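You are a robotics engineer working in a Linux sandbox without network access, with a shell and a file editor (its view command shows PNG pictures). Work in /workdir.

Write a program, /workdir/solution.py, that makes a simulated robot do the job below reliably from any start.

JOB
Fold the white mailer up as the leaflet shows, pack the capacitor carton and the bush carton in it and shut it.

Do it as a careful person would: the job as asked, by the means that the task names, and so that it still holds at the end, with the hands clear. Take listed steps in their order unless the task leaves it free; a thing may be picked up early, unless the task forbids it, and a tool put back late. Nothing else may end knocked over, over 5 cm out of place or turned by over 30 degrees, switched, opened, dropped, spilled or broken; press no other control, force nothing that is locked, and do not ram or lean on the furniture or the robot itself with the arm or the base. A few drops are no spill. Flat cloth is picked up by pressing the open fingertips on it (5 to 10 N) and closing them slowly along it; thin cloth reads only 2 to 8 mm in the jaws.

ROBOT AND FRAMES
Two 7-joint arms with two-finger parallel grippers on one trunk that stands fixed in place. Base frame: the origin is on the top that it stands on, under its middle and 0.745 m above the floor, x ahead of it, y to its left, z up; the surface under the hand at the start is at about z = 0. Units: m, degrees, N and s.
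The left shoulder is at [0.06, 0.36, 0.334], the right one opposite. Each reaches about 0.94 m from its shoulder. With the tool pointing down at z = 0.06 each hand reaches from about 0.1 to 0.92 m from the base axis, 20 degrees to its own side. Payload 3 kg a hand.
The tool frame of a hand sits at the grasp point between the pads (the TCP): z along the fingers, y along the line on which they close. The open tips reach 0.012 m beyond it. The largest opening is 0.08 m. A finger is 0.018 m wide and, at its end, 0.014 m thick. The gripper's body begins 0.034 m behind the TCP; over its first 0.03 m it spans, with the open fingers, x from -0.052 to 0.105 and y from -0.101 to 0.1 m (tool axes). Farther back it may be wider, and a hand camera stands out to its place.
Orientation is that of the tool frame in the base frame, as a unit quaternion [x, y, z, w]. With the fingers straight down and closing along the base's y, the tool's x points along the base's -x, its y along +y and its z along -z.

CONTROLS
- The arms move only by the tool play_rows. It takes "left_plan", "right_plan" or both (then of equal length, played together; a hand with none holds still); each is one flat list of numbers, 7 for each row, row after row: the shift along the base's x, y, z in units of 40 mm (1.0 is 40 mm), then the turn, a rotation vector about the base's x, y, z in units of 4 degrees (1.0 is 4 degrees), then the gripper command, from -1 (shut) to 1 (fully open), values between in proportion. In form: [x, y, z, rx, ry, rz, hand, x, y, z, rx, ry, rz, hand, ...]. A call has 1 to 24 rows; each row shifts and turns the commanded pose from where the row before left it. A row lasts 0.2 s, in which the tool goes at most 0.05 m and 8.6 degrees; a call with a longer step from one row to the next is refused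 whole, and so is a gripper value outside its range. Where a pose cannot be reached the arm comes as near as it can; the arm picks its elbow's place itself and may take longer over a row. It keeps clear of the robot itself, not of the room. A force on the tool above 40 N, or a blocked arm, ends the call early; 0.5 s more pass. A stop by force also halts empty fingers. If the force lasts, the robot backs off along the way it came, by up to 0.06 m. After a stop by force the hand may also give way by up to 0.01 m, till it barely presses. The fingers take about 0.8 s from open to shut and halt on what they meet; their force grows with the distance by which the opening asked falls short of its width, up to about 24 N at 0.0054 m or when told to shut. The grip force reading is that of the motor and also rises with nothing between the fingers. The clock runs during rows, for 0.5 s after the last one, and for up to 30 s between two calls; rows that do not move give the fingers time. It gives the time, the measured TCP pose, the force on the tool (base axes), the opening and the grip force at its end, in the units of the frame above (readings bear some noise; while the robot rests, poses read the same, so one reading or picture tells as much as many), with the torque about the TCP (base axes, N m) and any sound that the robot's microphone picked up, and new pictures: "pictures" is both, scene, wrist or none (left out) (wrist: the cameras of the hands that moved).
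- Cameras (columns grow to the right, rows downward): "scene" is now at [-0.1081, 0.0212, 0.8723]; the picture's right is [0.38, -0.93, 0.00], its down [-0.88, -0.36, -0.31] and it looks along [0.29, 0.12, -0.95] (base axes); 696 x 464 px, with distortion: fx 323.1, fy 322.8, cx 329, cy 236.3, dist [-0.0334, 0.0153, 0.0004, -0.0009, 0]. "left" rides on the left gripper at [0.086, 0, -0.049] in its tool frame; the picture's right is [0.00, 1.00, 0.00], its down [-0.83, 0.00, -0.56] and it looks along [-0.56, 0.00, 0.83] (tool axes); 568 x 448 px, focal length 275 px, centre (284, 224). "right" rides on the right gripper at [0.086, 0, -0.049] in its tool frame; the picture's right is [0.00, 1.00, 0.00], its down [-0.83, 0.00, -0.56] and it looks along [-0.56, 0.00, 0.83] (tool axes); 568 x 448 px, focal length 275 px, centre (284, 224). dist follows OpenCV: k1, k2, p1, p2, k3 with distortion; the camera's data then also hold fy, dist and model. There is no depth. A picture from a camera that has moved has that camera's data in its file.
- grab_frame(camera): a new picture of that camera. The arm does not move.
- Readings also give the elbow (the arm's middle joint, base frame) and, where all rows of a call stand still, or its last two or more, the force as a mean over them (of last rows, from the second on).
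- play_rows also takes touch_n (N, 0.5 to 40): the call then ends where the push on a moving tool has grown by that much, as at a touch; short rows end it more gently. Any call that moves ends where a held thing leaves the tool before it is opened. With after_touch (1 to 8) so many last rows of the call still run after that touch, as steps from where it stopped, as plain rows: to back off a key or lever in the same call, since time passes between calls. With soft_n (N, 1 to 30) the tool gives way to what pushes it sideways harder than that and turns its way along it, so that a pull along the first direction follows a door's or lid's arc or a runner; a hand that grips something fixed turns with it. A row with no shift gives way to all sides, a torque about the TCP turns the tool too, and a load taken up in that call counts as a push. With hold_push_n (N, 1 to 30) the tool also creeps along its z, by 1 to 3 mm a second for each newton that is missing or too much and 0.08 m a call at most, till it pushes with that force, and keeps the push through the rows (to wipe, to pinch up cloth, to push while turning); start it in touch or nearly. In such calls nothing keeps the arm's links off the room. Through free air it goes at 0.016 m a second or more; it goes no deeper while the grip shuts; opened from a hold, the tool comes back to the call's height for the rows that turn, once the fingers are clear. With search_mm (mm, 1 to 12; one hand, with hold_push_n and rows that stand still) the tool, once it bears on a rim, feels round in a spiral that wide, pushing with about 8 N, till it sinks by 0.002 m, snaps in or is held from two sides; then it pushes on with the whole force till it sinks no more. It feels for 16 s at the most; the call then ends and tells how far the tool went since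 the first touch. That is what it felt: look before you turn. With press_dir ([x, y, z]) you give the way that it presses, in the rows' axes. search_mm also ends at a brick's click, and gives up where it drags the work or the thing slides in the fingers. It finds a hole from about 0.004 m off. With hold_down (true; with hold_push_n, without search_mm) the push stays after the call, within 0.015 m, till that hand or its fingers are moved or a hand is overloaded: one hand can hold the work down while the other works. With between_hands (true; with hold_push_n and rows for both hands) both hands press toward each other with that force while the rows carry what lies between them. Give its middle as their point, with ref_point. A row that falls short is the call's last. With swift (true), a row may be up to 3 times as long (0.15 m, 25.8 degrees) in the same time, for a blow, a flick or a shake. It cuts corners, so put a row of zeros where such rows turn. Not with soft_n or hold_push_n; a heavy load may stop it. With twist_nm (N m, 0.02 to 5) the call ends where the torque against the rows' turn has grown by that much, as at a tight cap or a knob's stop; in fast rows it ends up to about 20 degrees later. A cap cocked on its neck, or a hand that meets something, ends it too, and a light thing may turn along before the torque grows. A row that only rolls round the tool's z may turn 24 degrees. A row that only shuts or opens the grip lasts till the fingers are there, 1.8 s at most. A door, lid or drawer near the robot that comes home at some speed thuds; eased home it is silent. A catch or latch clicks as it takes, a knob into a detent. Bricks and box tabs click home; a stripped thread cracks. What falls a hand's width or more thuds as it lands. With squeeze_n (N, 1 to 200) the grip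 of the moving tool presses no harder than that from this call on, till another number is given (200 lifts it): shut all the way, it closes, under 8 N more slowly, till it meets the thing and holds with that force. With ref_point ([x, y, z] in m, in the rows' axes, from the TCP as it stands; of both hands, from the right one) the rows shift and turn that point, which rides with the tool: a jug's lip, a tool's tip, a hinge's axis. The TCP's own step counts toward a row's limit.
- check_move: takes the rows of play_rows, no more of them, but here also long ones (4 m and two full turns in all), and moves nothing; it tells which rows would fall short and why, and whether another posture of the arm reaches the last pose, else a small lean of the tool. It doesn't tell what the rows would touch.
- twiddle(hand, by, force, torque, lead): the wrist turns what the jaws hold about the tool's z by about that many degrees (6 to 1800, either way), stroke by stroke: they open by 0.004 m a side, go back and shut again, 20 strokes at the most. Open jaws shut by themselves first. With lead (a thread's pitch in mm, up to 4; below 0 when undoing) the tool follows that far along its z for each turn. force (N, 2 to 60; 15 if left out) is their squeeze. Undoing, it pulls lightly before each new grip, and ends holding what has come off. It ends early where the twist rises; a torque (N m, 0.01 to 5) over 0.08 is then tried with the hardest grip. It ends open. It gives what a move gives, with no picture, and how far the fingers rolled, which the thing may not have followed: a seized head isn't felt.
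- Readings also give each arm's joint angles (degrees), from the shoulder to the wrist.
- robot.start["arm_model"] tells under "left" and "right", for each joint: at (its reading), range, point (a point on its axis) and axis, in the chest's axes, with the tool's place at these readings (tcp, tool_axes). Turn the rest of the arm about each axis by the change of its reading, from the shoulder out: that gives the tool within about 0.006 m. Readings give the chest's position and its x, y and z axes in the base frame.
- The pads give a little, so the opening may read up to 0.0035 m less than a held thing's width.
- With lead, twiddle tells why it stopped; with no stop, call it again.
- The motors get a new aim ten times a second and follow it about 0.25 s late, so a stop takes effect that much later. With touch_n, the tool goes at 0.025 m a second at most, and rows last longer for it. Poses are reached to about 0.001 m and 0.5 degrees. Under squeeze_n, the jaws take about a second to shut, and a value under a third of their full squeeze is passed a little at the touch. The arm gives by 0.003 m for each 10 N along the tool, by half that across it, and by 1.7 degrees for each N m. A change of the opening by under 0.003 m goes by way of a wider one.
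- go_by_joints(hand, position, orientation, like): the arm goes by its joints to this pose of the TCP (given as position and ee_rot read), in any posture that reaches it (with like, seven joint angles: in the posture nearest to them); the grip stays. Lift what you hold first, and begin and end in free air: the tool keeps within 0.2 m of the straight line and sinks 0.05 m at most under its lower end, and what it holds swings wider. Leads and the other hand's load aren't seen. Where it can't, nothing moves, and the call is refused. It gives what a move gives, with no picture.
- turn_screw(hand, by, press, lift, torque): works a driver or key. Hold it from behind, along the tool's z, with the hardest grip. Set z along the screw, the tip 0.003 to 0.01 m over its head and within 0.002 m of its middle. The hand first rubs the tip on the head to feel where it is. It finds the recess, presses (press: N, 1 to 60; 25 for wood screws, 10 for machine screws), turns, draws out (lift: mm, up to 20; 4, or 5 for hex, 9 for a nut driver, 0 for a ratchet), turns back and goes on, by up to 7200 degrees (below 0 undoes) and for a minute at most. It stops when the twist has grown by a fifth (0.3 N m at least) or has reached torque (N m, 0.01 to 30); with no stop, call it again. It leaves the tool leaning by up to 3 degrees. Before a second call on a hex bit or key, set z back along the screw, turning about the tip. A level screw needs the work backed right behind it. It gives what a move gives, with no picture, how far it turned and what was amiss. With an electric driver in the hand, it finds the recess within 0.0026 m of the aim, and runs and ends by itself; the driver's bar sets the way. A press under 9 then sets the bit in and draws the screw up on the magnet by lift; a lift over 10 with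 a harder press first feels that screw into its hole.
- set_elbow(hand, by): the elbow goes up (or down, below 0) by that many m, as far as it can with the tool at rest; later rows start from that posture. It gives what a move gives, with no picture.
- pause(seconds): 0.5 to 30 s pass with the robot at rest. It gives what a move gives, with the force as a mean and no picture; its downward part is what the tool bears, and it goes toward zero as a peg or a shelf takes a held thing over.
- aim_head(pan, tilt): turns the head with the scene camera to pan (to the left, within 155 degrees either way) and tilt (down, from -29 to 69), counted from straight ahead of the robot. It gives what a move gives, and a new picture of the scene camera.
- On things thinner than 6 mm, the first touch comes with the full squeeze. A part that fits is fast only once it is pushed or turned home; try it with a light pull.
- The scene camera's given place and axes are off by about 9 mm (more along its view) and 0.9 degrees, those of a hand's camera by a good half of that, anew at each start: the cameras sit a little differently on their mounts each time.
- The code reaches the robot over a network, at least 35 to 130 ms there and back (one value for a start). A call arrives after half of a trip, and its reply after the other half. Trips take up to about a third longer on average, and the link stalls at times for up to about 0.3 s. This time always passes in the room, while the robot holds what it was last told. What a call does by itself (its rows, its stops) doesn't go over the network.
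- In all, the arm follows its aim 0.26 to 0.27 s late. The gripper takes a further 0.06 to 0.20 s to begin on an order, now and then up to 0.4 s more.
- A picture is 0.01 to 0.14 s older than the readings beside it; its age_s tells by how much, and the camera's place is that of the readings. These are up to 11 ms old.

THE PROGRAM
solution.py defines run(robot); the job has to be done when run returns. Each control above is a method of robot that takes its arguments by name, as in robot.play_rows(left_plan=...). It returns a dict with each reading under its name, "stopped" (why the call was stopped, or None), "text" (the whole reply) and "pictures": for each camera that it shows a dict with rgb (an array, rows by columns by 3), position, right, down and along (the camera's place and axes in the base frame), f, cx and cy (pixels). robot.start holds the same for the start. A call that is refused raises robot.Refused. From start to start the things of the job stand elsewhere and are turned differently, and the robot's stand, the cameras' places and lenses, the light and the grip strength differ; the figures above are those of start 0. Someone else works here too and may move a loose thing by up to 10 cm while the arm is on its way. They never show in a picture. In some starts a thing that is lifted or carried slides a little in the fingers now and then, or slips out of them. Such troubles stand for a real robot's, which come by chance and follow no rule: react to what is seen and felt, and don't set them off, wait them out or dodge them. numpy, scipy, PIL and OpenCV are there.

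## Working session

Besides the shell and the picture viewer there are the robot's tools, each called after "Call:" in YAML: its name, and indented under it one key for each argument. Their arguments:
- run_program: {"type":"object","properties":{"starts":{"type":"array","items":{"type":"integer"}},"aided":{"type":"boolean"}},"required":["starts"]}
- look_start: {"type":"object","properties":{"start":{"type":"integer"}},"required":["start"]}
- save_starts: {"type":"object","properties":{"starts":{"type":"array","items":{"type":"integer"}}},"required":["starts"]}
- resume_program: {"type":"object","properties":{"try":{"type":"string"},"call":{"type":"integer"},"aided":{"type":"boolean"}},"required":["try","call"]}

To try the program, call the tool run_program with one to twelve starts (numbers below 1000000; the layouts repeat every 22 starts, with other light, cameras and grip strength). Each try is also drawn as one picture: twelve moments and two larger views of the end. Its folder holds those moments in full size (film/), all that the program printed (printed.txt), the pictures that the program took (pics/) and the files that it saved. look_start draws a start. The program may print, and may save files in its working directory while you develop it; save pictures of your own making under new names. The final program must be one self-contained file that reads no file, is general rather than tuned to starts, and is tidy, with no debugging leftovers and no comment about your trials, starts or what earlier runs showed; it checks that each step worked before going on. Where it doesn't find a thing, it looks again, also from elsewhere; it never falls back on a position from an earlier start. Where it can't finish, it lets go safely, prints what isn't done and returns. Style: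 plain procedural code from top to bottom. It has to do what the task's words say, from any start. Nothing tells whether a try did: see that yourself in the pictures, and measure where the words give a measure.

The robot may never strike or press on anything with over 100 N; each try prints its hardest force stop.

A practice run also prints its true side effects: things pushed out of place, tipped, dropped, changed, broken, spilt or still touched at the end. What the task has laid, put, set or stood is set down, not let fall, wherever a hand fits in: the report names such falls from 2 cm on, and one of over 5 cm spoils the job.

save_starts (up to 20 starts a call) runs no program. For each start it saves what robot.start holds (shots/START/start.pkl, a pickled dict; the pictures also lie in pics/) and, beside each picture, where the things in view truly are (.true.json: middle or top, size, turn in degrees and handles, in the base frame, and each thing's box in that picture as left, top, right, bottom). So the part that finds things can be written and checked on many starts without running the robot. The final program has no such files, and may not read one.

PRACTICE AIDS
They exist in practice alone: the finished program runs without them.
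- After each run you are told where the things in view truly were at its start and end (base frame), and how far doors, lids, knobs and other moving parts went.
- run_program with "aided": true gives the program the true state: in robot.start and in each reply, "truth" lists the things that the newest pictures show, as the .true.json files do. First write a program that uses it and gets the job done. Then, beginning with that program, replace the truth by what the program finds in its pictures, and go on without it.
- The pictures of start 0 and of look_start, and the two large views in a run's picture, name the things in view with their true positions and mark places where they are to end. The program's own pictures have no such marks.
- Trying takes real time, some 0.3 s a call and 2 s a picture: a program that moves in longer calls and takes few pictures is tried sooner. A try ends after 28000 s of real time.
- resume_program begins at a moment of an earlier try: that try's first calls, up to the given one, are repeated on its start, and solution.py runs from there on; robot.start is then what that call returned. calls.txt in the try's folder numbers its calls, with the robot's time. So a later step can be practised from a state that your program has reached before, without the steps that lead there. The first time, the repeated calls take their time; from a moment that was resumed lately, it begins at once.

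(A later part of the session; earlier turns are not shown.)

```bash
cd /workdir && sed -n 421,900p src/c_steps.py
```

```text
    z = 13
    for share in (.6, .8, 1):
        go(hand, changed(start + share * (end - start), z=z), step=1.5, rest=3)
        show(hand, f'press {z:.1f} {opening(hand):.1f}')  #D
        z += max(-3, .3 * (force(hand)[2] - 26))


def finished_side(side):
    return {('outer', side): 90, ('top', side): 87, ('inner', side): 93,
            ('front ear', side): 89, ('back ear', side): 89}


def latch(side):
    """Fold the inner wall down over the ears and press it home till its tabs click."""
    hand, push = HAND[side], partial(astride, side)
    go(hand, push(42, 44, 38), push(41, 26), step=6, touch_n=20)
    show(hand, 'astride')  #D
    now.clicks = 0
    go(hand, *[push(77 - gap, 22, gap) for gap in (31, 26, 21, 16, 12, 8)], rest=3)
    # The wall's top is flattened while the tabs are still clear of the floor. They meet the
    # slots when the wall is pinched flat, but so lightly that it can still slide.
    for gap, y in ((9, 67), (10, 67.5), (8, 67.5), (9.5, 65.5), (11, 67.5), (6.5, 68.5)):
        with suppress(Trouble):
            press(hand, push(59, 22, 26), push(53, 22, 26))
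        with suppress(Trouble):
            press(hand, push(y, 22, gap, lean=1), push(y, 22, gap, lean=-2))
        if now.clicks:
            return now.fold.update(finished_side(side))
    raise Trouble('the tabs did not click')


def roll_side(side):
    """Push the outer wall upright and roll the inner wall in."""
    hand, holder, push = HAND[side], HAND[-side], partial(astride, side)
    hold(side, SIDE_STATION[side])
    look_at_side(side)
    # The limper the inner crease, the farther out the wall stays till the outer finger fetches it.
    limp = np.interp(now.fold['top', side] + now.fold['inner', side], [28, 58], [0, 1])
    stiff_way = np.array([(120, 92, 20, -3, 12, -10), (85, 102, 20, -2, 2, -7),
                          (62, 94, 20, -2, -2, -7), (50, 77, 48, 2, -2, 0), (45, 65, 58, 8, -2, 0)])
    limp_way = np.array([(125, 86, 20, -3, 12, -10), (104, 86, 20, 0, 3, 0),
                         (88, 82, 30, 4, -2, 0), (76, 74, 50, 10, -2, 0), (64, 67, 60, 16, -2, 0)])
    glide(hand, push(175, 130, 4, -6, 30, -21), push(175, 78, 4, -6, 30, -21))
    now.fold['inner', side] = 85
    go(hand, push(150, 80, 8, -5, 23, -17),
       *[push(*row) for row in stiff_way + limp * (limp_way - stiff_way)], step=8, roughly=True)
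    show(hand, 'over')  #D
    go(hand, push(45, 62, 40, lean=6), push(44, 55, 35), step=5, touch_n=20)
    show(hand, 'rolled')  #D
    propped = now.fold['back'] < 80 and ('inner', -side) not in now.latched
    if propped:     # the foot of the robot's post stands the back wall upright, ear and all
        go(holder, changed(now.aim[holder], lean_y=0))
        carry([175, -25, 0], holder, hand)
        settle(hand)
        carry([108, -18, 0], holder, hand)
        show(hand, 'propped')  #D
    try:
        latch(side)
    finally:
        go(hand, changed(now.aim[hand], z=max(20, now.aim[hand][2]), gap=36), rest=3)
        go(hand, changed(now.aim[hand], z=60), push(53, 80, lean=-2, heading=-7), roughly=True)
        if propped:
            carry([175, -25, 0], holder, hand)
            carry([230, -45, 0], holder, hand)
    glide(hand, at(15, 105, 150, 20, gap=36, side=side))


def close_side(side):
    """Roll a side wall in, unless its tabs have already clicked, and see that it stays."""
    if now.fold['top', side] < 60:
        roll_side(side)
    look(HAND[side], expected={('outer', side): 90, 'back': 83})
    if now.fold['outer', side] < 75:
        now.fold.update({('outer', side): 47, ('top', side): 0, ('inner', side): 95})
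        raise Trouble('the tabs did not catch')
    now.fold.update(finished_side(side))
    now.latched.update(finished_side(side))


# ---------------------------------------------------------------- cartons

PACK_STATION = [240, -55, -50]
SPOTS = {1: [(187, 187), (112, 195), (170, 250), (235, 175)],
         -1: [(290, -610), (220, -670), (345, -555)]}


def carton_grip(place, heading, lean, gap, above=0):
    """The pose that holds a carton lying at this place, or stands back from it by so much."""
    way = np.array([cosd(heading), sind(heading)])
    return np.r_[place[:2] + above * sind(lean) * way, 8 + above, heading, lean * way, gap]


def drawn_away(pose):
    """A pose that is farther out of the corner between the robot's post and its left arm."""
    return np.r_[pose[:2] + 2 * pose[4:6] + [max(0, 90 - pose[0] - 2 * pose[4]), 0], pose[2:]]


def approach(place, gap=80):
    """Take the right hand to where it looks at this place and can work its way down from."""
    if place[1] > 0:
        if now.aim['left'][0] < 400:
            glide('left', [430, 260, 330, 90, 0, 0, 80])
        if now.aim['right'][1] < 100:
            glide('right', [350, 110, 230, -50, 0, 0, gap])
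        glide('right', [max(place[0] + 25, 200), place[1] - 35, 150, -50, 0, 0, gap])
    else:
        way = place[:2] - SHOULDER['right']
        spot = SHOULDER['right'] + way * max(1, 325 / np.linalg.norm(way))
        if now.aim['right'][1] > 100:
            glide('right', [350, 110, 230, -50, 0, 0, gap])
        if now.aim['right'][1] > -330 > spot[1]:
            glide('right', ASIDE)
        glide('right', [*spot, 150, bearing(way) - 90, 0, 0, gap])


def carton_grips(name):
    """Ways to take a carton, as (heading, lean, width), with the plainest first."""
    carton, grips = now.cartons[name], []
    others = [other for key, other in now.cartons.items() if key != name]
    for quarter in range(4):
        heading = now.aim['right'][3] + wrap(carton.place[2] + 90 * quarter - now.aim['right'][3])
        width = carton.size[1 - quarter % 2]
        fingers = [carton.place[:2] + way * (width / 2 + 18) * spin(heading)[:2, 1]
                   for way in (1, -1)]
        blocked = any(np.all(np.abs((finger - other.place[:2]) @ spin(other.place[2])[:2, :2])
                             < np.array(other.size[:2]) / 2 + 12)
                      for finger in fingers for other in others)
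        cost = 100 * blocked + 8 * (quarter % 2) + abs(heading - now.aim['right'][3]) / 30
        grips += [(cost + abs(lean) + 3 * abs(skew), heading + skew, lean, width)
                  for lean in (0, 12, -15, 22, 30, -30) for skew in (0, -9, 9)]
    return [grip[1:] for grip in sorted(grips)]


def choose_grip(name):
    """Look at a carton from close by and find a grip on it that the right arm can reach."""
    find_carton(name)
    for heading, lean, width in carton_grips(name):
        grip = partial(carton_grip, now.cartons[name].place, heading, lean, min(80, width + 24))
        if reachable('right', grip(60), grip(-4), grip(24), drawn_away(grip(24))):
            return heading, lean, width
    raise Trouble(f'the {name} is out of reach')


def pick_up(name, heading, lean, width):
    gap, place, height = min(80, width + 24), now.cartons[name].place, now.cartons[name].size[2]
    go('right', carton_grip(place, heading, lean, gap, 60))
    if lean == 0 and not now.retrying:
        check(spot_carton(name, 'right') and np.hypot(*(now.cartons[name].place - place)[:2]) < 12,
              f'the {name} is not seen where it was')
    go('right', carton_grip(place, heading, lean, gap, height + 2))
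    go('right', carton_grip(place, heading, lean, gap), step=5, touch_n=8)
    set_gap('right', 0, squeeze_n=14)
    show('right', f'gripped {heading:.0f} {lean}')  #D
    check(abs(opening('right') - width) < 5, f'the {name} is not in the jaws')
    now.carrying = True
    go('right', carton_grip(place, heading, lean, 0, 24), holding=True, roughly=True)


def set_aside(name, width):
    """Set the held carton down on a free spot where it is out of the way and easy to take."""
    pose = now.aim['right']
    others = [other.place[:2] for key, other in now.cartons.items() if key != name]
    room = lambda spot: min([72] + [np.linalg.norm(other - spot) for other in others])
    spot = np.array(max(SPOTS[1 if pose[1] > 0 else -1], key=room))
    lean = pose[4] * cosd(pose[3]) + pose[5] * sind(pose[3])
    easy = bearing(spot - SHOULDER['right']) - 120 + 90 * (width > now.cartons[name].size[1])
    heading = pose[3] + np.clip(wrap(easy - pose[3], 180), -45, 45)
    grip = partial(carton_grip, spot, heading, lean)
    go('right', drawn_away(pose), raised(grip(0), 24), step=15, holding=True, roughly=True)
    go('right', raised(grip(0), 24), raised(grip(0), 6), step=15, holding=True)
    go('right', raised(grip(0), 1), step=2)
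    now.carrying = False
    set_gap('right', min(80, width + 16))
    go('right', grip(min(80, width + 16), 70), roughly=True)
    now.cartons[name].place[:2] = spot


def ready_carton(name):
    """Have a carton lie clear of the mailer where an upright hand can take it by its width."""
    for _ in range(4):
        heading, lean, width = choose_grip(name)
        carton = now.cartons[name]
        in_the_way = not now.latched and -420 < carton.place[1] < 172
        if lean == 0 and width == carton.size[1] and not in_the_way:
            return heading, lean, width
        pick_up(name, heading, lean, width)
        set_aside(name, width)
    raise Trouble(f'the {name} cannot be laid ready')


def clear_table():
    """Move the cartons that lie in the way, or that the standing lid would put out of reach."""
    names = [name for name in CARTONS if now.cartons[name].place[1] > -420]
    for name in sorted(names, key=lambda name: -now.cartons[name].place[0]):
        ready_carton(name)
    if names:
        glide('right', [330, 60, 230, -50, 0, 0, 80], raised(WATCH['right'], 80))
    glide('right', ALOFT)
    glide('left', PARK['left'])


def packed(name):
    """Whether a carton was last seen lying inside the mailer."""
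    carton = now.cartons[name]
    x, y = spin(-now.box[2])[:2, :2] @ (carton.place[:2] - now.box[:2])
    return abs(x) < 40 and abs(y) < 66 and carton.size[2] < 50


def pack(name):
    """Set a carton down on the mailer's floor, beside the other one."""
    def lower(x, y, z, gap=0):
        pose = at(x, y, z, gap=gap)
        hop('right', pose, posture_with_roll('right', pose, -55))
        check(gap or opening('right') > 10, f'the {name} has slipped out of the fingers')

    if now.holder or np.any(np.abs(now.box - PACK_STATION) > [20, 20, 12]):
        glide('right', ASIDE)
        if now.holder:
            carry([215, -45, 5], 'left')
        hold(-1, PACK_STATION, high=True)
        let_go()
    if now.aim['left'][2] < 300:
        glide('left', PARK['left'])
    look('right')
    if spot_carton(name, 'right') and packed(name):
        return
    pick_up(name, *ready_carton(name))
    if now.aim['right'][1] > 0:
        go('right', changed(now.aim['right'], z=90), holding=True)
        glide('right', at(-120, 195, 120), at(-10, 190, 120), at(25, 110, 115))
    else:
        go('right', changed(now.aim['right'], z=70), holding=True)
        glide('right', [375, -450, 90, -110, 0, 0, 0], [350, -220, 100, -60, 0, 0, 0])
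    beside = [in_box(np.r_[now.cartons[other].place, 0, 0, 0, 0])[1]
              for other in CARTONS if other != name and packed(other)]
    y = -27 * np.sign(beside[0]) if beside else -27
    for x, z in ((20, 100), (6, 75), (6, 45), (6, 18)):
        lower(x, y, z)
    show('right', 'in')  #D
    gap, now.carrying = opening('right') + 10, False
    set_gap('right', gap, squeeze_n=200)
    for x, z in ((6, 45), (6, 75), (30, 110)):
        lower(x, y, z, gap)
    now.cartons[name].place = np.r_[at(6, y, 0)[:2], now.box[2]]
    set_gap('right', 80)
    check(spot_carton(name, 'right') and packed(name), f'the {name} does not lie in the mailer')


# ---------------------------------------------------------------- the lid

def fold_wing(side):
    """Bend a wing of the lid flat against the lid, so that it stays turned in."""
    hand = HAND[side]
    outer, inner = partial(at, side=side, finger=-1), partial(at, side=side, finger=1)
    if not now.holder:
        glide('right', ASIDE)
    hold(side, [225 - 3 * side, -32 - 50 * side, 0], high=True)
    look(hand)
    glide(hand, at(0, 150, 190, 70, 10, 0, 80, side), outer(-84, 118, 160, 85, 14, 0, 80),
          outer(-88, 118, 118, 85, 14, 0, 80))
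    go(hand, outer(-52, 116, 118, 88, 16, 3, 80), outer(-36, 108, 118, 82, 20, 5, 80),
       outer(-26, 96, 118, 72, 22, 8, 60), outer(-22, 85, 118, 62, 22, 10, 50), step=10, rest=1)
    show(hand, 'wing 90')  #D
    go(hand, outer(-22, 108, 118, 55, 26, 8, 50), outer(0, 126, 130, 30, 28, 6, 50),
       outer(0, 138, 130, 5, 28, 1, 0), rest=3)
    go(hand, inner(-46, 140, 112, 0, 32, 2, 0))
    go(hand, inner(-44, 118, 112, 0, 33, 8, 0), inner(-30, 90, 112, -5, 33, 10, 30),
       inner(-32, 70, 112, -5, 33, 13, 60), inner(-42, 54, 112, -5, 33, 15, 80),
       inner(-52, 48, 112, -5, 33, 15, 80), step=8, rest=1)
    show(hand, 'wing 170')  #D
    wait(3)
    go(hand, inner(-38, 56, 112, -5, 33, 15, 80), inner(-24, 80, 112, -5, 30, 9, 80),
       inner(-14, 100, 112, 0, 23, 4, 80), at(25, 122, 150, 10, 10, 0, 80, side), step=10)
    look(hand, expected={('wing', side): 99})
    carry([235, -30, 0], HAND[-side])
    check(now.fold['wing', side] > 85, 'the wing does not stay in')


def fold_tuck():
    """Grip the tuck flap and bend it forward, then push its edge down farther."""
    def gripped(angle, x, gap=0, length=18):
        return at(x + length * sind(angle), 40, 160.5 + length * cosd(angle), 90 + angle / 11,
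                  angle, 10, gap)

    def on_edge(angle, ahead, above):
        lid = np.interp(angle, [22, 36, 100], [-6, 3, 7])     # leaning back, it would tip the mailer
        return at(-58.7 + 101 * sind(lid) + 50.5 * sind(lid + angle) + ahead, 40,
                  60.2 + 101 * cosd(lid) + 50.5 * cosd(lid + angle) + above, 90,
                  np.interp(angle, [65, 100], [0, 23]), 0, 80, by=(0, 42, -46))

    hold(1, [242, -38, -13], high=True)
    look('left')
    if now.fold['tuck'] < 15:
        glide('left', gripped(0, -68, 80, 70))
        go('left', gripped(0, -68, 80), step=12)
        go('left', gripped(-3, -64, 20), gripped(-3, -60))
        clamp('left')
        go('left', gripped(20, -62), gripped(45, -66), turn=4, rest=1)
        show('left', 'bent')  #D
        go('left', gripped(18, -60))
        set_gap('left', 80)
        go('left', gripped(0, -55, 80, 70))
        now.fold['tuck'] = 20
        glide('left', WATCH['left'])
    let_go()
    look('left')
    glide('left', on_edge(22, 15, 70))
    go('left', on_edge(22, 3, 8), step=15)
    go('left', *[on_edge(angle, 1, 0) for angle in np.linspace(25, 100, 12)], step=6, rest=1)
    show('left', 'pushed')  #D
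    go('left', on_edge(70, 20, 5), on_edge(45, 25, 85))
    now.fold['lid'] = 8
    look('left', expected={'tuck': 58})
    check(now.fold['tuck'] > 30, 'the tuck flap does not stay bent')


def rear(x, z, lean_x=18, lean_y=0):
    """The pose with the rear edge of one fingertip here, in the mailer's middle plane."""
    return at(x, 0, z, -45, lean_x, lean_y, 80, finger=-1, by=(-9, 0, 0))


def look_at_lid(expected=None):
    look('right', at(120, -70, 160, -35, gap=80), expected)


def draw_near():
    """Slide the mailer toward the post by its right wall, which the bent tuck flap leaves free."""
    grip = partial(at, 38, -85, lean_x=25, gap=40)
    glide('left', PARK['left'])
    look_at_lid()
    glide('right', grip(110))
    go('right', grip(70), grip(45), step=5, touch_n=12)
    set_gap('right', 0, squeeze_n=12)
    check(6 < opening('right') < 14, 'the right hand did not get hold of the wall')
    carry([170, 0, 0], 'right')
    show('right', 'drawn')  #D
    set_gap('right', 40, squeeze_n=200)
    go('right', grip(110))


def crease_lid():
    """Pull the lid far forward by its top edge, so that it stays half shut."""
    def on_lid(angle, radius, lean=20):
        return rear(-65 + radius * sind(angle), 64 + radius * cosd(angle), lean)

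    look_at_lid()
    if now.fold['lid'] < 30:
        glide('right', rear(60, 215, 15))
        go('right', rear(-68, 215, 15))
        go('right', rear(-64, 176, 15), on_lid(10, 104, 15), on_lid(30, 106), step=7, rest=1)
        show('right', 'lid 30')  #D
        go('right', on_lid(50, 109), on_lid(70, 112, 22), on_lid(86, 116, 25), step=7)
        show('right', 'creased')  #D
        wait(10)
        go('right', on_lid(65, 120), on_lid(45, 125), rear(42, 175), step=10)
        look_at_lid({'lid': 44})
    check(now.fold['lid'] > 28, 'the lid does not stay forward')


def shut():
    """Back the mailer against the post's foot, steer the tuck flap in and press the lid down."""
    def flat(x, z, lean_x=12, lean_y=-15):
        return at(x, -55, z, -45, lean_x, lean_y, 80, finger=1, by=(9, 0, 0))

    look_at_lid()
    glide('right', rear(42, 175))
    go('right', rear(45, 125), rear(47, 106), step=5, rest=1)
    show('right', 'on')  #D
    ahead = spin(now.box[2])[:, 0]
    carry(now.box + ahead * (107 - ahead @ now.box), 'right', holding=False)
    show('right', 'foot')  #D
    go('right', rear(42, 92), rear(41, 80), rear(43, 70, 20, -4), step=4, rest=1)
    show('right', 'tucked')  #D
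    go('right', flat(2, 72, 16, -12), flat(12, 68), flat(25, 61), step=3, turn=2)
    show('right', 'pressed')  #D
    wait(20)
    go('right', flat(25, 100), at(120, -40, 150, -45, 10, gap=80))
    now.fold['tuck'] = 88
    look_at_lid({'lid': 90})
    check(now.fold['lid'] + now.fold['back'] > 168, 'the lid does not stay shut')


# ---------------------------------------------------------------- the job

def begin(robot):
    now.robot, now.arms = robot, robot.start['arm_model']
    now.reading = robot.pause(seconds=.5)
    now.aim = {}
    for hand, side in SIDE.items():
        joints = now.reading[hand + '_joint angles']
        now.aim[hand] = measured(hand, side * (180 - joints[0] - joints[2] + joints[4] + joints[6]))
    now.box = np.zeros(3)
    now.fold = dict.fromkeys(PANELS, 0.)
    now.mounts = {camera: np.zeros(6) for camera in ('scene', *SIDE)}
    now.gains = {camera: colour_gains(camera, robot.start['pictures'][camera]['rgb'])
                 for camera in now.mounts}
    now.cartons, now.latched, now.calibrated = {}, set(), set()
    now.holder, now.carrying, now.retrying, now.clicks = None, False, False, 0


def survey():
    park()
    find_mailer()
    for name in CARTONS:
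        search_carton(name)


STEPS = [
    ('finding the things', survey),
    ('clearing the table', clear_table),
    ('measuring the left camera', calibrate, 'left'),
    ('placing the blank', place_blank),
    ('measuring the right camera', calibrate, 'right'),
    ('raising the front wall', raise_front),
    ('creasing the back wall', crease_back),
    ('raising the back wall', raise_back),
    ('folding the left ears', fold_ears, 1),
    ('raising the left wall', raise_side, 1),
    ('rolling the left wall in', close_side, 1),
    ('folding the right ears', fold_ears, -1),
    ('raising the right wall', raise_side, -1),
    ('rolling the right wall in', close_side, -1),
    *[(f'packing the {name}', pack, name) for name in CARTONS],
    ('folding the right wing', fold_wing, -1),
    ('folding the left wing', fold_wing, 1),
    ('folding the tuck flap', fold_tuck),
    ('drawing the mailer near', draw_near),
    ('creasing the lid', crease_lid),
    ('shutting the lid', shut),
]


def run(robot):
    begin(robot)
    for number, (title, step, *arguments) in enumerate(STEPS):
        for now.retrying in range(TRIES):
            try:
                debug_step(number, title)  #D
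                step(*arguments)
                break
            except Trouble as trouble:
                print(f'While {title}: {trouble}')
                debug_trouble()  #D
                retreat()
        else:
            print('Not done: ' + ', '.join(step[0] for step in STEPS[number:]))
            return
    print('The mailer is folded, packed and shut.')
```

```bash
cd /workdir && cat src/b_model.py src/b_vision.py
```

```text
# ---------------------------------------------------------------- the mailer's shape

def make_panels():
    """Each panel of the flat blank: what it hangs on, its hinge, and its corners (x, y)."""
    def panel(parent, hinge, axis, corners, side=1):
        return SimpleNamespace(parent=parent, hinge=np.array([hinge[0], side * hinge[1], 1.5]),
                               axis=np.array([side * axis[0], axis[1], 0]),
                               corners=np.array(corners, float) * [1, side])

    def both(half):
        return half + [(x, -y) for x, y in half[::-1]]

    def across(half):
        return half + [(-x, y) for x, y in half[::-1]]

    panels = {
        'floor': panel(None, (0, 0), (0, 0), both([(52.5, 88), (-52.5, 88)])),
        'front': panel('floor', (52.5, 0), (0, -1),
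                       both([(52.5, 85), (111, 85), (111, 11), (102, 6)])),
        'back': panel('floor', (-52.5, 0), (0, 1), both([(-52.5, 85), (-111.5, 85)])),
        'lid': panel('back', (-111.5, 0), (0, 1), both([(-111.5, 77), (-212.5, 77)])),
        'tuck': panel('lid', (-212.5, 0), (0, 1),
                      both([(-212.5, 72), (-241, 72), (-252, 70), (-261, 62), (-263.5, 50)])),
    }
    ear = [(55.5, 85), (55.5, 129), (59, 132.5), (93, 132.5), (107.5, 108), (109, 85)]
    wing = [(-113.5, 77), (-117.5, 90), (-129, 105), (-141, 115), (-156, 125.5), (-187, 125.5),
            (-204, 77)]
    for side in (1, -1):
        flap = partial(panel, axis=(1, 0), side=side)
        panels['front ear', side] = flap('front', (0, 85), corners=ear)
        panels['back ear', side] = flap('back', (0, 85), corners=[(-x, y) for x, y in ear])
        panels['wing', side] = flap('lid', (0, 77), corners=wing)
        panels['outer', side] = flap('floor', (0, 88), corners=across([(53.6, 88), (53.6, 147.5)]))
        panels['top', side] = flap(('outer', side), (0, 147.5),
                                   corners=across([(50, 147.5), (50, 154)]))
        panels['inner', side] = flap(('top', side), (0, 154), corners=across(
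            [(49.5, 154), (47, 209.5), (36.5, 209.5), (36.5, 212.5), (18.5, 212.5), (18.5, 209.5)]))
    return panels


PANELS = make_panels()
def make_outline():
    """Points along the panels' edges, each with one farther along and one inside the panel."""
    slots = [[(x - 10.7, y - 2), (x + 10.7, y - 2), (x + 10.7, y + 2), (x - 10.7, y + 2)]
             for x in (-27.5, 27.5) for y in (-81, 81)]
    loops = [(i, panel.corners, 1) for i, panel in enumerate(PANELS.values())]
    rows = []
    for number, corners, inward in loops + [(0, np.array(slot), -1) for slot in slots]:
        inward *= np.sign(cv2.contourArea(np.float32(corners), True))
        for start, end in zip(corners, np.roll(corners, -1, 0)):
            length = np.linalg.norm(end - start)
            count = round(length / 7)
            inside = spin(90)[:2, :2] @ (end - start) * inward * 4.5 / length
            for share in (np.arange(count) + .5) / count:
                point = start + share * (end - start)
                hinges = [i for i, panel in enumerate(PANELS.values())
                          if i and number in (i, NAMES.index(panel.parent))
                          and abs((point - panel.hinge[:2]) @ panel.axis[1::-1]) < .1
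                          and all(cv2.pointPolygonTest(np.float32(part.corners), point, True) > -.1
                                  for part in (panel, PANELS[panel.parent]))]
                trio = [point, point + (end - start) / count, point + inside]
                rows.append((np.c_[trio, [1.5] * 3, [1] * 3], number, max(hinges, default=0)))
    points, panel, hinge = map(np.array, zip(*rows))
    return SimpleNamespace(points=points, panel=panel, hinge=hinge)


def carried_by(name):
    """The numbers of a panel and of all that hang on it."""
    return [NAMES.index(name)] + [number for child, panel in PANELS.items()
                                  if panel.parent == name for number in carried_by(child)]


NAMES = list(PANELS)
OUTLINE = make_outline()
SLABS = np.array([[[*panel.corners.min(0) + 1, .7], [*panel.corners.max(0) - 1, 2.3]]
                  for panel in PANELS.values()])


def rigid(turns, shifts):
    matrices = np.tile(np.eye(4), (len(turns), 1, 1))
    matrices[:, :3, :3], matrices[:, :3, 3] = rotation(turns), shifts
    return matrices


def panel_frames(folds):
    """For each set of fold angles, what takes each panel of the flat blank to its place."""
    frames = {None: np.eye(4)}
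    for angles, (name, panel) in zip(folds.T, PANELS.items()):
        turn = rigid(angles[:, None] * panel.axis, panel.hinge)
        turn[:, :3, 3] -= turn[:, :3, :3] @ panel.hinge
        frames[name] = frames[panel.parent] @ turn
    return np.stack([frames[name] for name in NAMES], 1)


# ---------------------------------------------------------------- pictures

MOUNT_DOUBTS = np.array([5, 5, 10, .7, .7, .7])     # a camera's shift and turn, in its own axes
POST = [[[-46, -46, 0], [46, 46, 40]], [[-28, -28, 0], [28, 28, 700]]]


def hand_blocks(hand, own):
    """Boxes round the parts of a hand, in its tool frame."""
    half = opening(hand) / 2
    blocks = [[[-33, -104, -100], [33, 104, -33]], [[-55, -45, -90], [-30, 45, -42]],
              [[-46, -46, -300], [46, 46, -95]]]
    for way in (1, -1):
        blocks += [[[-11, way * (half - 1), -8], [10, way * (half + 15), 13]],
                   [[-12, way * (half - 1), -36], [11, way * (half + 27), -14]]]
    return blocks if own else blocks + [[[30, -32, -105], [118, 32, -36]]]


def colour_gains(camera, rgb):
    """What takes out a camera's colour cast, judged by the robot's white arms or grey fingers."""
    scene = camera == 'scene'
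    pixels = cv2.blur(rgb, (5, 5))[0 if scene else -8:].reshape(-1, 3) + 1.
    pixels = pixels[pixels.max(1) <= max(245, np.percentile(pixels.max(1), 20))]
    white = np.median(pixels[pixels[:, 2] >= np.percentile(pixels[:, 2], 92 if scene else 50)], 0)
    return np.float32(([1.02, 1, .95] if scene else [1.05, 1, .89]) / white * white[1])


def take_view(camera):
    """Take a picture and tell pale card from wood in it."""
    reply = now.robot.grab_frame(camera=camera)
    debug_view(reply, camera)  #D
    picture = reply['pictures'][camera]
    pose = np.eye(4)
    pose[:3] = np.transpose([picture[key] for key in ('right', 'down', 'along', 'position')])
    pose[:3, 3] *= 1000
    rgb = cv2.GaussianBlur(picture['rgb'].astype(np.float32), (0, 0), .7)
    rgb = np.clip(rgb * now.gains[camera], 4 * rgb - 765, 255) + 1      # glare stays white
    red, blue = rgb[..., 0], rgb[..., 2]
    ratios = (blue / red)[red > 60]
    wood, white = [np.median(np.r_[ratios[abs(ratios - usual) < .16], usual]) for usual in (.55, .96)]
    pale = (blue / red - wood) / (white - wood)
    tone = np.maximum(pale * red / np.median(np.r_[red[abs(pale) < .2], 150]), -.05)
    blocks, tools = list(POST), [np.eye(4)] * len(POST)
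    for hand in SIDE:
        parts = hand_blocks(hand, hand == camera)
        turn = Rotation.from_quat(now.reading[hand + '_ee_rot']).as_rotvec(degrees=True)
        blocks += parts
        tools += [*rigid([turn] * len(parts), np.multiply(now.reading[hand + '_position'], 1000))]
    return SimpleNamespace(
        camera=camera, pose=pose, rgb=rgb, pale=pale, tone=np.float32(tone), slopes={},
        blocks=np.array(blocks), tools=np.array(tools), dist=picture.get('dist'),
        focal=np.array([picture['f'], picture.get('fy', picture['f'])]),
        centre=np.array([picture['cx'], picture['cy']]) - .5)


def to_camera(view, places, mounts=None):
    """What takes the frames of things at these places (x, y, turn) to the camera's frame."""
    mounts = now.mounts[view.camera][None] if mounts is None else mounts
    return (np.linalg.inv(view.pose @ rigid(mounts[:, 3:], mounts[:, :3]))
            @ rigid(places * [0, 0, 1], places * [1, 1, 0]))


def project(view, matrices, points):
    """The pixels of points (with a fourth coordinate of 1), for each of these matrices."""
    local = points.reshape(len(points), -1, 4) @ matrices[:, :3].transpose(0, 2, 1)
    flat = local[..., :2] / np.maximum(local[..., 2:], .01)
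    if view.dist is not None:
        square = np.minimum((flat ** 2).sum(-1, keepdims=True), 2)
        flat *= 1 + square * (view.dist[0] + square * view.dist[1])
    return (flat * view.focal + view.centre).reshape(len(local), *points.shape[1:-1], 2)


def sample(image, pixels):
    """An image's values at the nearest pixels, and 0 outside it."""
    columns, rows = np.moveaxis(np.rint(pixels).astype(int), -1, 0)
    padded = np.pad(image, [(1, 1), (1, 1), (0, 0)][:image.ndim])
    return padded[np.clip(rows + 1, 0, len(image) + 1), np.clip(columns + 1, 0, image.shape[1] + 1)]


def in_picture(view, pixels):
    return np.all((pixels > 4) & (pixels < np.subtract(view.tone.shape[::-1], 5)), axis=-1)


def first_hit(points, frames, blocks):
    """How far along the ray to each point (1: at the point) a block comes, in the camera's frame."""
    turns = np.float32(frames[..., :3, :3]).swapaxes(-1, -2)
    rays = turns @ np.float32(points[:, None, :, :3]).swapaxes(-1, -2) + 1e-9
    eye = -turns @ frames[..., :3, 3:]
    low, high = [np.float32(corner[..., None] - eye) / rays for corner in blocks.swapaxes(0, 1)]
    enter, leave = np.minimum(low, high).max(2), np.maximum(low, high).min(2)
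    return np.where((enter < leave) & (leave > 0), enter, np.inf).min(1)


def slopes(view, blur):
    """How the picture's tone steps at each pixel, compared with the tone there."""
    if blur not in view.slopes:
        tone = cv2.GaussianBlur(view.tone, (0, 0), blur)
        view.slopes[blur] = (np.dstack(np.gradient(tone)[::-1]) * np.float32(2 * np.hypot(blur, 1.2))
                             / (tone[..., None] + .2))
    return view.slopes[blur]


# ---------------------------------------------------------------- seeing the mailer

def visible_edges(view, box, folds, chosen=slice(None)):
    """The outline on the faces turned to the camera, flat and folded, and which of it stands out.

    An edge stands out where no card lies behind it, or where its dark cut face shows.
    """
    frames, matrix = panel_frames(folds), to_camera(view, box[None])[0]
    panel, hinge = OUTLINE.panel[chosen], OUTLINE.hinge[chosen]
    inside = (np.linalg.inv(matrix @ frames)[..., 2, 3] > 1.5)[:, panel]
    flat = OUTLINE.points[chosen] + np.where(inside, 1.5, -1.5)[..., None, None] * [0, 0, 1, 0]
    folded = flat @ frames[:, panel].swapaxes(-1, -2)
    points, outward = folded[:, :, 0] @ matrix.T, (folded[:, :, 0] - folded[:, :, 2]) @ matrix.T
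    bare = np.isinf(first_hit(points + .7 * outward, matrix @ frames, SLABS))
    cut_shows = (points * outward).sum(-1) < -np.linalg.norm(points, axis=-1)
    robot = to_camera(view, np.zeros((1, 3))) @ view.tools
    return flat, folded, (np.where(hinge, bare & ~inside & (folds[:, hinge] > 50), bare | cut_shows)
                          & (first_hit(points, matrix @ frames, SLABS) > 1)
                          & (first_hit(points, robot[None], view.blocks) > 1))


def edge_normals(pixels):
    """The outward normals of the outline's pieces in the picture, and their lengths."""
    normals = (pixels[..., 1, ::-1] - pixels[..., 0, ::-1]) * [1, -1]
    lengths = np.linalg.norm(normals, axis=-1, keepdims=True) + 1e-9
    depths = ((pixels[..., 0, :] - pixels[..., 2, :]) * normals).sum(-1, keepdims=True) / lengths
    return normals / lengths * np.sign(depths), np.minimum(lengths[..., 0], 8), abs(depths[..., 0])


def agreement(view, pixels, blur):
    """How well each piece of the outline lies on an edge of card (-1 to 1), and its length."""
    normals, lengths, depths = edge_normals(pixels)
    offsets = np.array([-1.5, 0, 1.5] if blur < 1 else [0])[:, None, None, None]
    steps = -(sample(slopes(view, blur), pixels[..., 0, :] + offsets * normals) * normals).sum(-1)
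    wood = np.clip(1 - 3 * sample(view.pale, pixels[..., 2, :] - blur * normals), 0, 1)
    return (np.clip(steps.max(0), -.2, 1) - .8 * wood * np.clip(depths + blur - 1.2, 0, 1),
            lengths * in_picture(view, pixels[..., 0, :]))


def grid(*axes):
    return np.stack(np.meshgrid(*axes), -1).reshape(-1, len(axes))


def fold_angles():
    return np.array([now.fold[name] for name in NAMES], float)


def best_places(view, places, folds, spacing, blur):
    """Narrow a grid of places down to a few at which the outline agrees best with the picture."""
    unobstructed = SimpleNamespace(**{**vars(view), 'blocks': 0 * view.blocks})
    _, folded, shown = visible_edges(unobstructed, now.box, folds[None])
    points = folded[shown][None, ::1 + shown.sum() // 110]
    steps = grid(*[[-1, 0, 1]] * 3) * spacing * [1, 1, .5]
    keep = 1 + len(places) // 200
    for steps, blur in ((np.zeros((1, 3)), blur), (steps / 3, blur / 2), (steps / 7, blur / 3)):
        places, scores = (places[:, None] + steps).reshape(-1, 3), []
        for part in np.array_split(places, len(places) // 1500 + 1):
            values, lengths = agreement(view, project(view, to_camera(view, part), points), blur)
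            scores += [*(values * (lengths > 0)).sum(1)]
        ranked, places = places[np.argsort(scores)[::-1]], places[:0]
        while len(ranked) and len(places) < keep:
            places = np.r_[places, ranked[:1]]
            ranked = ranked[np.abs(ranked - ranked[0]).max(1) > 1.1 * spacing]
    return list(places[:5])


def best_folds(view, box, folds, doubts):
    """Try the folds one by one; the less one is doubted, the more it takes to change it."""
    known, folds = fold_angles(), folds.copy()
    for number in np.flatnonzero(doubts > 3):
        chosen = np.isin(OUTLINE.panel, carried_by(NAMES[number]))
        step = 1.5 if chosen.sum() > 100 else 3
        angles = known[number] + step * np.arange(-3 * doubts[number] // step, 3 * doubts[number] // step + 1)
        angles = angles[(angles > -step) & (angles < 125)]
        tries = np.tile(folds, (len(angles), 1))
        tries[:, number] = angles
        _, folded, shown = visible_edges(view, box, tries, chosen)
        values, lengths = agreement(view, project(view, to_camera(view, box[None]), folded), .5)
        scores = ((values - .35) * lengths * shown).sum(1)
        folds = tries[np.argmax(scores - 5 * abs(angles - known[number]) / doubts[number])]
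    return folds


def edge_offsets(view, pixels, reach):
    """How far outward from each piece of the outline the picture has an edge, and how clearly."""
    normals, lengths, _ = edge_normals(pixels)
    offsets = np.arange(-reach - .5, reach + .6, .25)
    lines = np.float32(pixels[:, :1] + offsets[:, None] * normals[:, None])
    tones = cv2.remap(view.tone, lines, None, cv2.INTER_CUBIC)
    drops, offsets = tones[:, :-4] - tones[:, 4:], offsets[2:-2]
    best = np.argmax(drops * np.exp(-(offsets / reach) ** 2 / 8), axis=1)
    pick = np.arange(len(best)), best
    clarity = np.clip(3.5 * drops[pick] / (tones[:, 2:-2][pick] + .2) - .4, 0, 1)
    return offsets[best], normals, (clarity * (abs(offsets[best]) < reach) * lengths / 30
                                    * in_picture(view, pixels[:, 0]))


def refine(views, state, known, doubts, reaches):
    """Fit place, folds and camera mount (one vector) to the edges, minding what is known."""
    for reach in reaches:
        tries = state + np.vstack([np.zeros(len(state)), .01 * np.eye(len(state))])
        frames = panel_frames(tries[:, 3:-6]).swapaxes(-1, -2)
        rows, misses = [np.diag(1 / doubts)], [(known - state) / doubts]
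        for view in views:
            flat, _, shown = visible_edges(view, state[:3], state[None, 3:-6])
            if not shown.any():
                continue
            pixels = project(view, to_camera(view, tries[:, :3], tries[:, -6:]),
                             flat[shown] @ frames[:, OUTLINE.panel[shown[0]]])
            offsets, normals, weights = edge_offsets(view, pixels[0], reach)
            weights = np.sqrt(weights / (1 + (3 * offsets / reach) ** 2))
            rows.append(((pixels[1:, :, 0] - pixels[0, :, 0]) * normals).sum(-1).T * 100 * weights[:, None])
            misses.append(offsets * weights)
        state = state + np.linalg.lstsq(np.vstack(rows), np.hstack(misses), rcond=None)[0]
    return state


def match(view, state):
    """How well the picture bears out the outline: as evidence in pixels, and as a share."""
    _, folded, shown = visible_edges(view, state[:3], state[None, 3:-6])
    pixels = project(view, to_camera(view, state[None, :3], state[None, -6:]), folded)
    values, lengths = [part[shown] for part in agreement(view, pixels, .5)]
    return (values - .35) @ lengths, values @ lengths / (lengths.sum() + 60)


def fit_mailer(view, place, doubts, spread):
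    """The mailer's place and folds, sought from this place; `spread` is how far off it may be."""
    folds, mount = fold_angles(), now.mounts[view.camera]
    known = np.r_[now.box, folds, mount]
    spreads = np.r_[spread, spread, spread / 2, np.minimum(doubts, 10),
                    MOUNT_DOUBTS * (1e-3 if view.camera in now.calibrated else 1)]
    state = np.r_[place, best_folds(view, place, folds, doubts), mount]
    state = refine([view], state, known, spreads, (6, 4, 3))
    state[3:-6] = best_folds(view, state[:3], state[3:-6], doubts)
    state = refine([view], state, known, spreads, (3, 2, 2))
    evidence, share = match(view, state)
    return SimpleNamespace(state=state, evidence=evidence, share=share)


def fold_doubts(worked_on):
    """How far each fold may be from what is known of it."""
    def doubt(name, parent):
        if name in now.latched or name == 'floor' or 'top' in name:
            return 1
        if name in worked_on or now.retrying:
            return 28
        return 5 if max(now.fold[name], now.fold[parent]) > 4 else .5

    return np.array([doubt(name, panel.parent) for name, panel in PANELS.items()])


def locate(camera, worked_on=()):
    """Bring the mailer's place and folds up to date from a new picture, if that shows it."""
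    view, doubts, folds = take_view(camera), fold_doubts(worked_on), fold_angles()
    near, far = np.arange(-18, 19, 6), np.arange(-132, 133, 12)
    best = fit_mailer(view, now.box, doubts, 2 if now.holder else 6)
    places = best_places(view, now.box + grid(near, near, near / 2), folds, 6, 3)
    if best.share < .6:
        places += best_places(view, now.box + grid(far, far, far[4:-4] / 2), folds, 12, 6)
    for place in places:
        other = fit_mailer(view, place, doubts, 30)
        if other.evidence > best.evidence + 25:
            best = other
    debug_fit(view, best, worked_on)  #D
    if best.share > .42:
        now.box, now.fold = best.state[:3], dict(zip(NAMES, best.state[3:-6]))
    return best.share > .42


def look(hand, pose=None, expected=None, still=False):
    """Look at the mailer with a hand; `expected` are the folds that the last step should give."""
    pose = np.array(WATCH[hand] if pose is None else pose, float)
    if np.abs(pose - now.aim[hand]).max() > 1:
        glide(hand, pose)
    before, expected = now.box, expected or {}
    now.fold.update(expected)
    check(any(locate(camera, expected) for camera in (hand, HAND[-SIDE[hand]], 'scene')),
          'the mailer is not to be seen')
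    check(not still or np.linalg.norm((now.box - before)[:2]) < 15, 'the mailer has been moved')


def spot_blank(camera):
    """Find the flat blank anywhere on the table, if this camera shows it."""
    view = take_view(camera)
    places = grid(np.arange(-60, 660, 20), np.arange(-660, 660, 20), np.arange(-90, 270, 10))
    middles = project(view, to_camera(view, places), np.array([[[0, 0, 3, 1]]]))[:, 0]
    now.box = places.mean(0)
    places = np.r_[places[:1], places[sample(view.pale, middles) > .4]]
    best = max((fit_mailer(view, place, np.full(len(NAMES), .1), 3000)
                for place in best_places(view, places, fold_angles(), 20, 6)),
               key=lambda fit: fit.evidence)
    debug_fit(view, best, ())  #D
    now.box = best.state[:3]
    return best.share > .42


def find_mailer():
    for lookout in (PARK['left'], [370, -60, 300, 80, 0, 0, 80]):
        glide('left', lookout)
        if spot_blank('scene') or spot_blank('left'):
            return glide('left', PARK['left'])
        now.robot.aim_head(pan=-20, tilt=69)
    raise Trouble('the blank is not to be seen')


def calibrate(hand):
    """Find out how a hand's camera sits on its mount, from three pictures of the flat blank."""
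    if hand == 'right':
        glide('left', PARK['left'])
        glide('right', ASIDE)
    views = []
    for x, y, heading in [*now.box[:2], 0] + np.array([(100, 0, 90), (100, 0, 0), (80, 120, 20)]):
        glide(hand, [x, y, 170, SIDE[hand] * heading, 0, 0, 80])
        views.append(take_view(hand))
    look(hand, now.aim[hand])
    fit_mount(views, 20)
    if hand == 'right':
        glide('right', ASIDE)
        fit_mount([take_view('scene')], .5)


def fit_mount(views, spread):
    camera = views[0].camera
    known = np.r_[now.box, np.zeros(len(NAMES) + 6)]
    doubts = np.r_[spread, spread, spread / 4, [.1] * len(NAMES), MOUNT_DOUBTS]
    state = refine(views, known, known, doubts, (14, 10, 6, 4, 3, 2, 2, 2))
    print('   mount', camera, state[-6:], [round(match(view, state)[1], 2) for view in views])  #D
    check(all(match(view, state)[1] > .45 for view in views), 'the pictures do not agree')
    now.box, now.mounts[camera] = state[:3], state[-6:]
    now.calibrated.add(camera)


# ---------------------------------------------------------------- seeing the cartons

def carton_probes(size, margin):
    """Points on and round a carton: place, the way that they face, and the part that they test."""
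    half, up = np.array(size) / 2, np.array([0, 0, 1])
    probes = [((x, y, 2), up, int(-.9 < y < -.15 and size[2] == min(size))) for x, y in grid(
        np.linspace(-.93, .93, 8), [-.96, -.8, -.5, -.25, -.03, .15, .75, .92])]
    for normal in np.array([(1, 0, 0), (0, 1, 0), (-1, 0, 0), (0, -1, 0)]):
        for i, share in enumerate(np.linspace(-.9, .9, 9)):
            foot = normal + share * np.cross(up, normal)
            beside = foot + normal / half * (margin + 2.5 * (i % 3))
            probes += [(foot + (.3 + .6 * (i % 3)) * up, normal - .2 * up, 2),
                       (beside, normal, 3), (beside + 2 * up, -normal, 3)]
    points, normals, parts = map(np.array, zip(*probes))
    return np.c_[points * half, np.ones(len(points))], normals, parts


def carton_evidence(view, name):
    """How much each pixel speaks for the carton's top, its label, its sides and what is round it."""
    red, green, blue = np.moveaxis(view.rgb + 6, -1, 0)
    if name == 'bush carton':
        colour = np.clip((green / np.maximum(red, blue) - 1.07) * 10, 0, 1)
    else:
        limit = np.interp(red, [215, 255], [.54, .85])       # bright light washes yellow out
        colour = np.clip((limit - blue / green) * 12, 0, 1) * (green > .68 * red) * (green < red)
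    glare = np.clip((green - 225) / 20, 0, 1)
    return np.dstack([np.maximum(colour, .7 * glare), .6 * np.clip(1.5 * view.pale, 0, 1) * (1 - colour),
                      .4 * colour, -2 * np.maximum(colour, .15 * glare)]) / 2


def fit_carton(view, evidence, size):
    """The score and the place of the best match for a carton that lies with this size."""
    points, normals, parts = carton_probes(size, 1.7 * view.pose[2, 3] / view.focal[0])
    rows, columns = np.nonzero(evidence[..., 2] > .1)
    eye = np.linalg.inv(to_camera(view, np.zeros((1, 3)))[0])
    rays = np.c_[(np.c_[columns, rows] - view.centre) / view.focal, np.ones(len(rows))] @ eye[:3, :3].T
    rays = rays[rays[:, 2] < -.6 * np.linalg.norm(rays, axis=1)]
    spots = eye[:2, 3] + rays[:, :2] * (size[2] - 5 - eye[2, 3]) / rays[:, 2:]
    spots = spots[(np.linalg.norm(spots - SHOULDER['right'], axis=1) < 720) & (spots[:, 0] < 490)]
    places = np.unique(np.c_[np.round(spots / 20) * 20, np.zeros(len(spots))], axis=0)
    score, near = 0, np.arange(-2, 3)
    for steps, keep in ((grid([-5, 5], [-5, 5], np.arange(0, 360, 30)), 20),
                        (grid(3 * near, 3 * near, 6 * near), 30),
                        (grid(near, near, 2 * near), 1)):
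        if not len(places):
            return 0, None
        places = (places[:, None] + steps).reshape(-1, 3)
        matrices = to_camera(view, places)
        facing = np.linalg.inv(matrices)[:, :3, 3] @ normals.T > (points[:, :3] * normals).sum(1)
        pixels = project(view, matrices, points[None])
        scores = sum((sample(evidence[..., part], pixels[:, parts == part]) * facing[:, parts == part]).sum(1)
                     / (facing[:, parts == part].sum(1) + .1) for part in range(4))
        score, places = scores.max(), places[np.argsort(scores)[-keep:]]
    return score, places[0]


def spot_carton(name, *cameras):
    """Bring a carton's place up to date from the new picture that shows it best, if any does."""
    views = [take_view(camera) for camera in cameras]
    length, width, height = CARTONS[name]
    sizes = [(length, width, height), (length, height, width), (width, height, length)]
    for size in sizes if now.retrying else sizes[:1]:
        score, place = max((fit_carton(view, carton_evidence(view, name), size) for view in views),
                           key=lambda fit: fit[0])
        debug_carton(name, views[0], size, score, place)  #D
        if score > .56:
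            now.cartons[name] = SimpleNamespace(place=place, size=size)
            return True
        views = views[:1]   # without its label, a carton is only told from close by
    return False


def search_carton(name):
    """Look for a carton with all cameras, and then with the right hand from other places."""
    for lookout in (None, (290, -560), (120, -700), (340, -300), (150, 200)):
        if lookout:
            approach(np.array(lookout))
            glide('right', raised(now.aim['right'], 120))
        if spot_carton(name, 'right', 'scene', 'left'):
            return
    raise Trouble(f'the {name} is not to be seen')


def find_carton(name):
    """Look at a carton from close by."""
    for _ in range(TRIES):
        place = now.cartons[name].place
        approach(place)
        if not spot_carton(name, 'right'):
            search_carton(name)
        elif np.linalg.norm((now.cartons[name].place - place)[:2]) < 50:
            return
    raise Trouble(f'the {name} cannot be seen from close by')
```

```bash
cd /workdir && cat lv.sh; cat src/e_debug.py; ls runs 2>/dev/null | tail -20; ls
```

```text
#!/bin/bash
# lv.sh RUN_START first last [width]
awk -v a=$2 -v b=$3 '/^[0-9]+ [a-z]/{n=$1} n>=a&&n<=b' runs/$1/log.txt | sed -e 's/ J [-0-9,]* *$//' -e 's/\[ */[/g; s/  */ /g; s/\. / /g; s/\.\]/]/g; s/ t0$//' | cut -c1-${4:-130}


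import pickle
np.set_printoptions(precision=1, suppress=True, linewidth=220)
D = SimpleNamespace(T={}, seen=set(), n=0, calls=0, log=[], step='', stop=99, troubles=0, limit=1, save=True)
class Halt(BaseException): pass
TN = {'front': 'front wall', 'back': 'back wall', 'lid': 'lid', 'tuck': 'tuck flap'}
for _s, _n in ((1, 'right '), (-1, 'left ')):
    TN.update({(k, _s): _n + v for k, v in (('front ear', 'front ear'), ('back ear', 'back ear'), ('outer', 'outer wall'), ('top', 'wall top'), ('inner', 'inner wall'), ('wing', 'lid wing'))})
def short(k): return {'front': 'F', 'back': 'B'}.get(k, k) if isinstance(k, str) else ''.join(w[0] for w in k[0].split()) + '+-'[k[1] < 0]
_print = print
def print(*a):
    open('log.txt', 'a').write(' '.join(map(str, a)) + '\n')
    if str(a[0]).startswith(('While', 'Not done', 'The mailer')): _print(' '.join(map(str, a))[:160])
def take_truth(r):
    D.seen = set()
    for t in r.get('truth', []):
        n = t['name'].replace('white mailer ', ''); o = D.T.get(n, t); D.T[n] = t; D.seen.add(n)
        if 'now' not in t and 'centre' in t and n != 'white mailer' and 'carton' not in n and np.linalg.norm(np.subtract(o['centre'], t['centre'])) > .003: print('   MOVED', n, o['centre'], t['centre'])
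def true_box():
    t = D.T['white mailer']; return np.array([t['centre'][0]*1000, t['centre'][1]*1000, wrap(t['yaw']-90)])
def true_folds(): return {k: D.T[n]['now'] for k, n in TN.items() if n in D.seen}
def save_view(r, camera, tag):
    D.n += 1
    if 'pictures' in r and D.save:
        p = dict(r['pictures'][camera]); p['rgb'] = cv2.imencode('.png', p['rgb'])[1]
        pickle.dump(dict(pic=p, camera=camera, tag=tag, step=D.step, truth=dict(D.T), seen=D.seen, aim={h: measured(h) for h in SIDE}, box=now.box, fold=dict(now.fold), reading={k: v for k, v in now.reading.items() if k not in ('pictures', 'truth')}, mounts=now.mounts, cartons=now.cartons, holder=now.holder, latched=set(now.latched), retrying=now.retrying), open(f'v{D.n:03d}.pkl', 'wb'))
def debug_view(r, camera):
    take_truth(r); f = __import__('sys')._getframe(2); save_view(r, camera, f.f_locals.get('worked_on') or f.f_locals.get('name'))
def debug_fit(view, best, worked_on):
    if 'white mailer' not in D.T: return print(f'  v{D.n}{view.camera[0]} m{best.share:.2f}', best.state[:3], *[f'{short(k)}={a:.0f}' for k, a in zip(NAMES, best.state[3:]) if k in worked_on])
    e = best.state[:3] - true_box(); e[2] = wrap(e[2]); f = true_folds(); p = np.abs(wrap(now.box - true_box())).max()
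    print(f'  v{D.n}{view.camera[0]} m{best.share:.2f} e{e} p{p:.0f}'.replace('  ', ' '), *[f'{short(k)}={a:.0f}/{f.get(k, -1):.0f}' for k, a in zip(NAMES, best.state[3:]) if k in worked_on or abs(a - f.get(k, a)) > 8], *[f"tilt{D.T['white mailer']['tilt']}"] * (D.T['white mailer']['tilt'] > 1))
def debug_carton(name, view, size, score, place):
    t = D.T.get(name); e = None
    if t and place is not None: e = place - [t['centre'][0]*1000, t['centre'][1]*1000, t['yaw']]; e[2] = wrap(e[2], 180); e = np.round(e)
    print(f' v{D.n} {name[:4]} {score:.2f} h{size[2]}', None if place is None else np.round(place), 'e', e)
def debug_reply(r):
    take_truth(r); open('texts.txt', 'a').write(r['text'] + '\n====\n')
    odd = [l[:170] for l in r['text'].split('\n') if any(w in l for w in ('short', 'sound', 'leant', 'heard', 'stopped'))]
    if odd: print('   !!', odd)
def show(h, tag=''):
    m = measured(h); t = D.T.get('white mailer'); I = lambda v: ','.join(f'{x:.0f}' for x in v); f = true_folds()
    last = D.__dict__.setdefault('last', {}); ch = {k: v for k, v in f.items() if abs(v - last.get(k, 0)) > 1.5}; last.update(ch)
    print(' ', tag, h[0], I(in_box(m)[:3]), 'F', I(force(h)), f'w{m[6]:.0f}', ' '.join(f'{short(k)}={v:.0f}' for k, v in ch.items()), f"@{I(true_box())} t{t.get('tilt')}" if t else '', 'J', I(now.reading[h + '_joint angles']), now.robot.contacts() if hasattr(type(now.robot), 'contacts') else '')
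def debug_step(n, title):
    if hasattr(type(now.robot), 'contacts'): print('   ', now.robot.contacts())
    n += D.first; D.step = title; print(n, title, 't', now.reading.get('time_s'), 'box', now.box)
    pickle.dump(({k: v for k, v in now.__dict__.items() if k not in ('robot', 'reading')}, now.reading.get('time_s')), open(f's{n:02d}.pkl', 'wb'))
    if n >= D.stop: raise Halt
def debug_trouble():
    for h in SIDE: show(h, 'TROUBLE')
    D.troubles += 1
    if D.troubles >= D.limit: raise Halt
D.first = 0; D.state = None
_run, _begin = run, begin
def begin(robot):
    take_truth(robot.start)
    if not D.state: return _begin(robot)
    now.robot = robot; now.reading = robot.pause(seconds=.5); now.__dict__.update(pickle.loads(D.state)[0])
def run(robot):
    del STEPS[:D.first]
    try: _run(robot)
    except Halt: pass
124_start0
124_start12
124_start19
124_start2
124_start20
124_start4
124_start6
124_start7
127_start19
127_start2
127_start22
127_start25
127_start27
127_start30
127_start38
127_start4
127_start43
127_start45
127_start6
127_start7
b.sh
dev
ed.py
k.sh
l.sh
lg.sh
lv.sh
mk.py
pics
q.sh
runs
shots
solution.py
src
start0
tx.py
```

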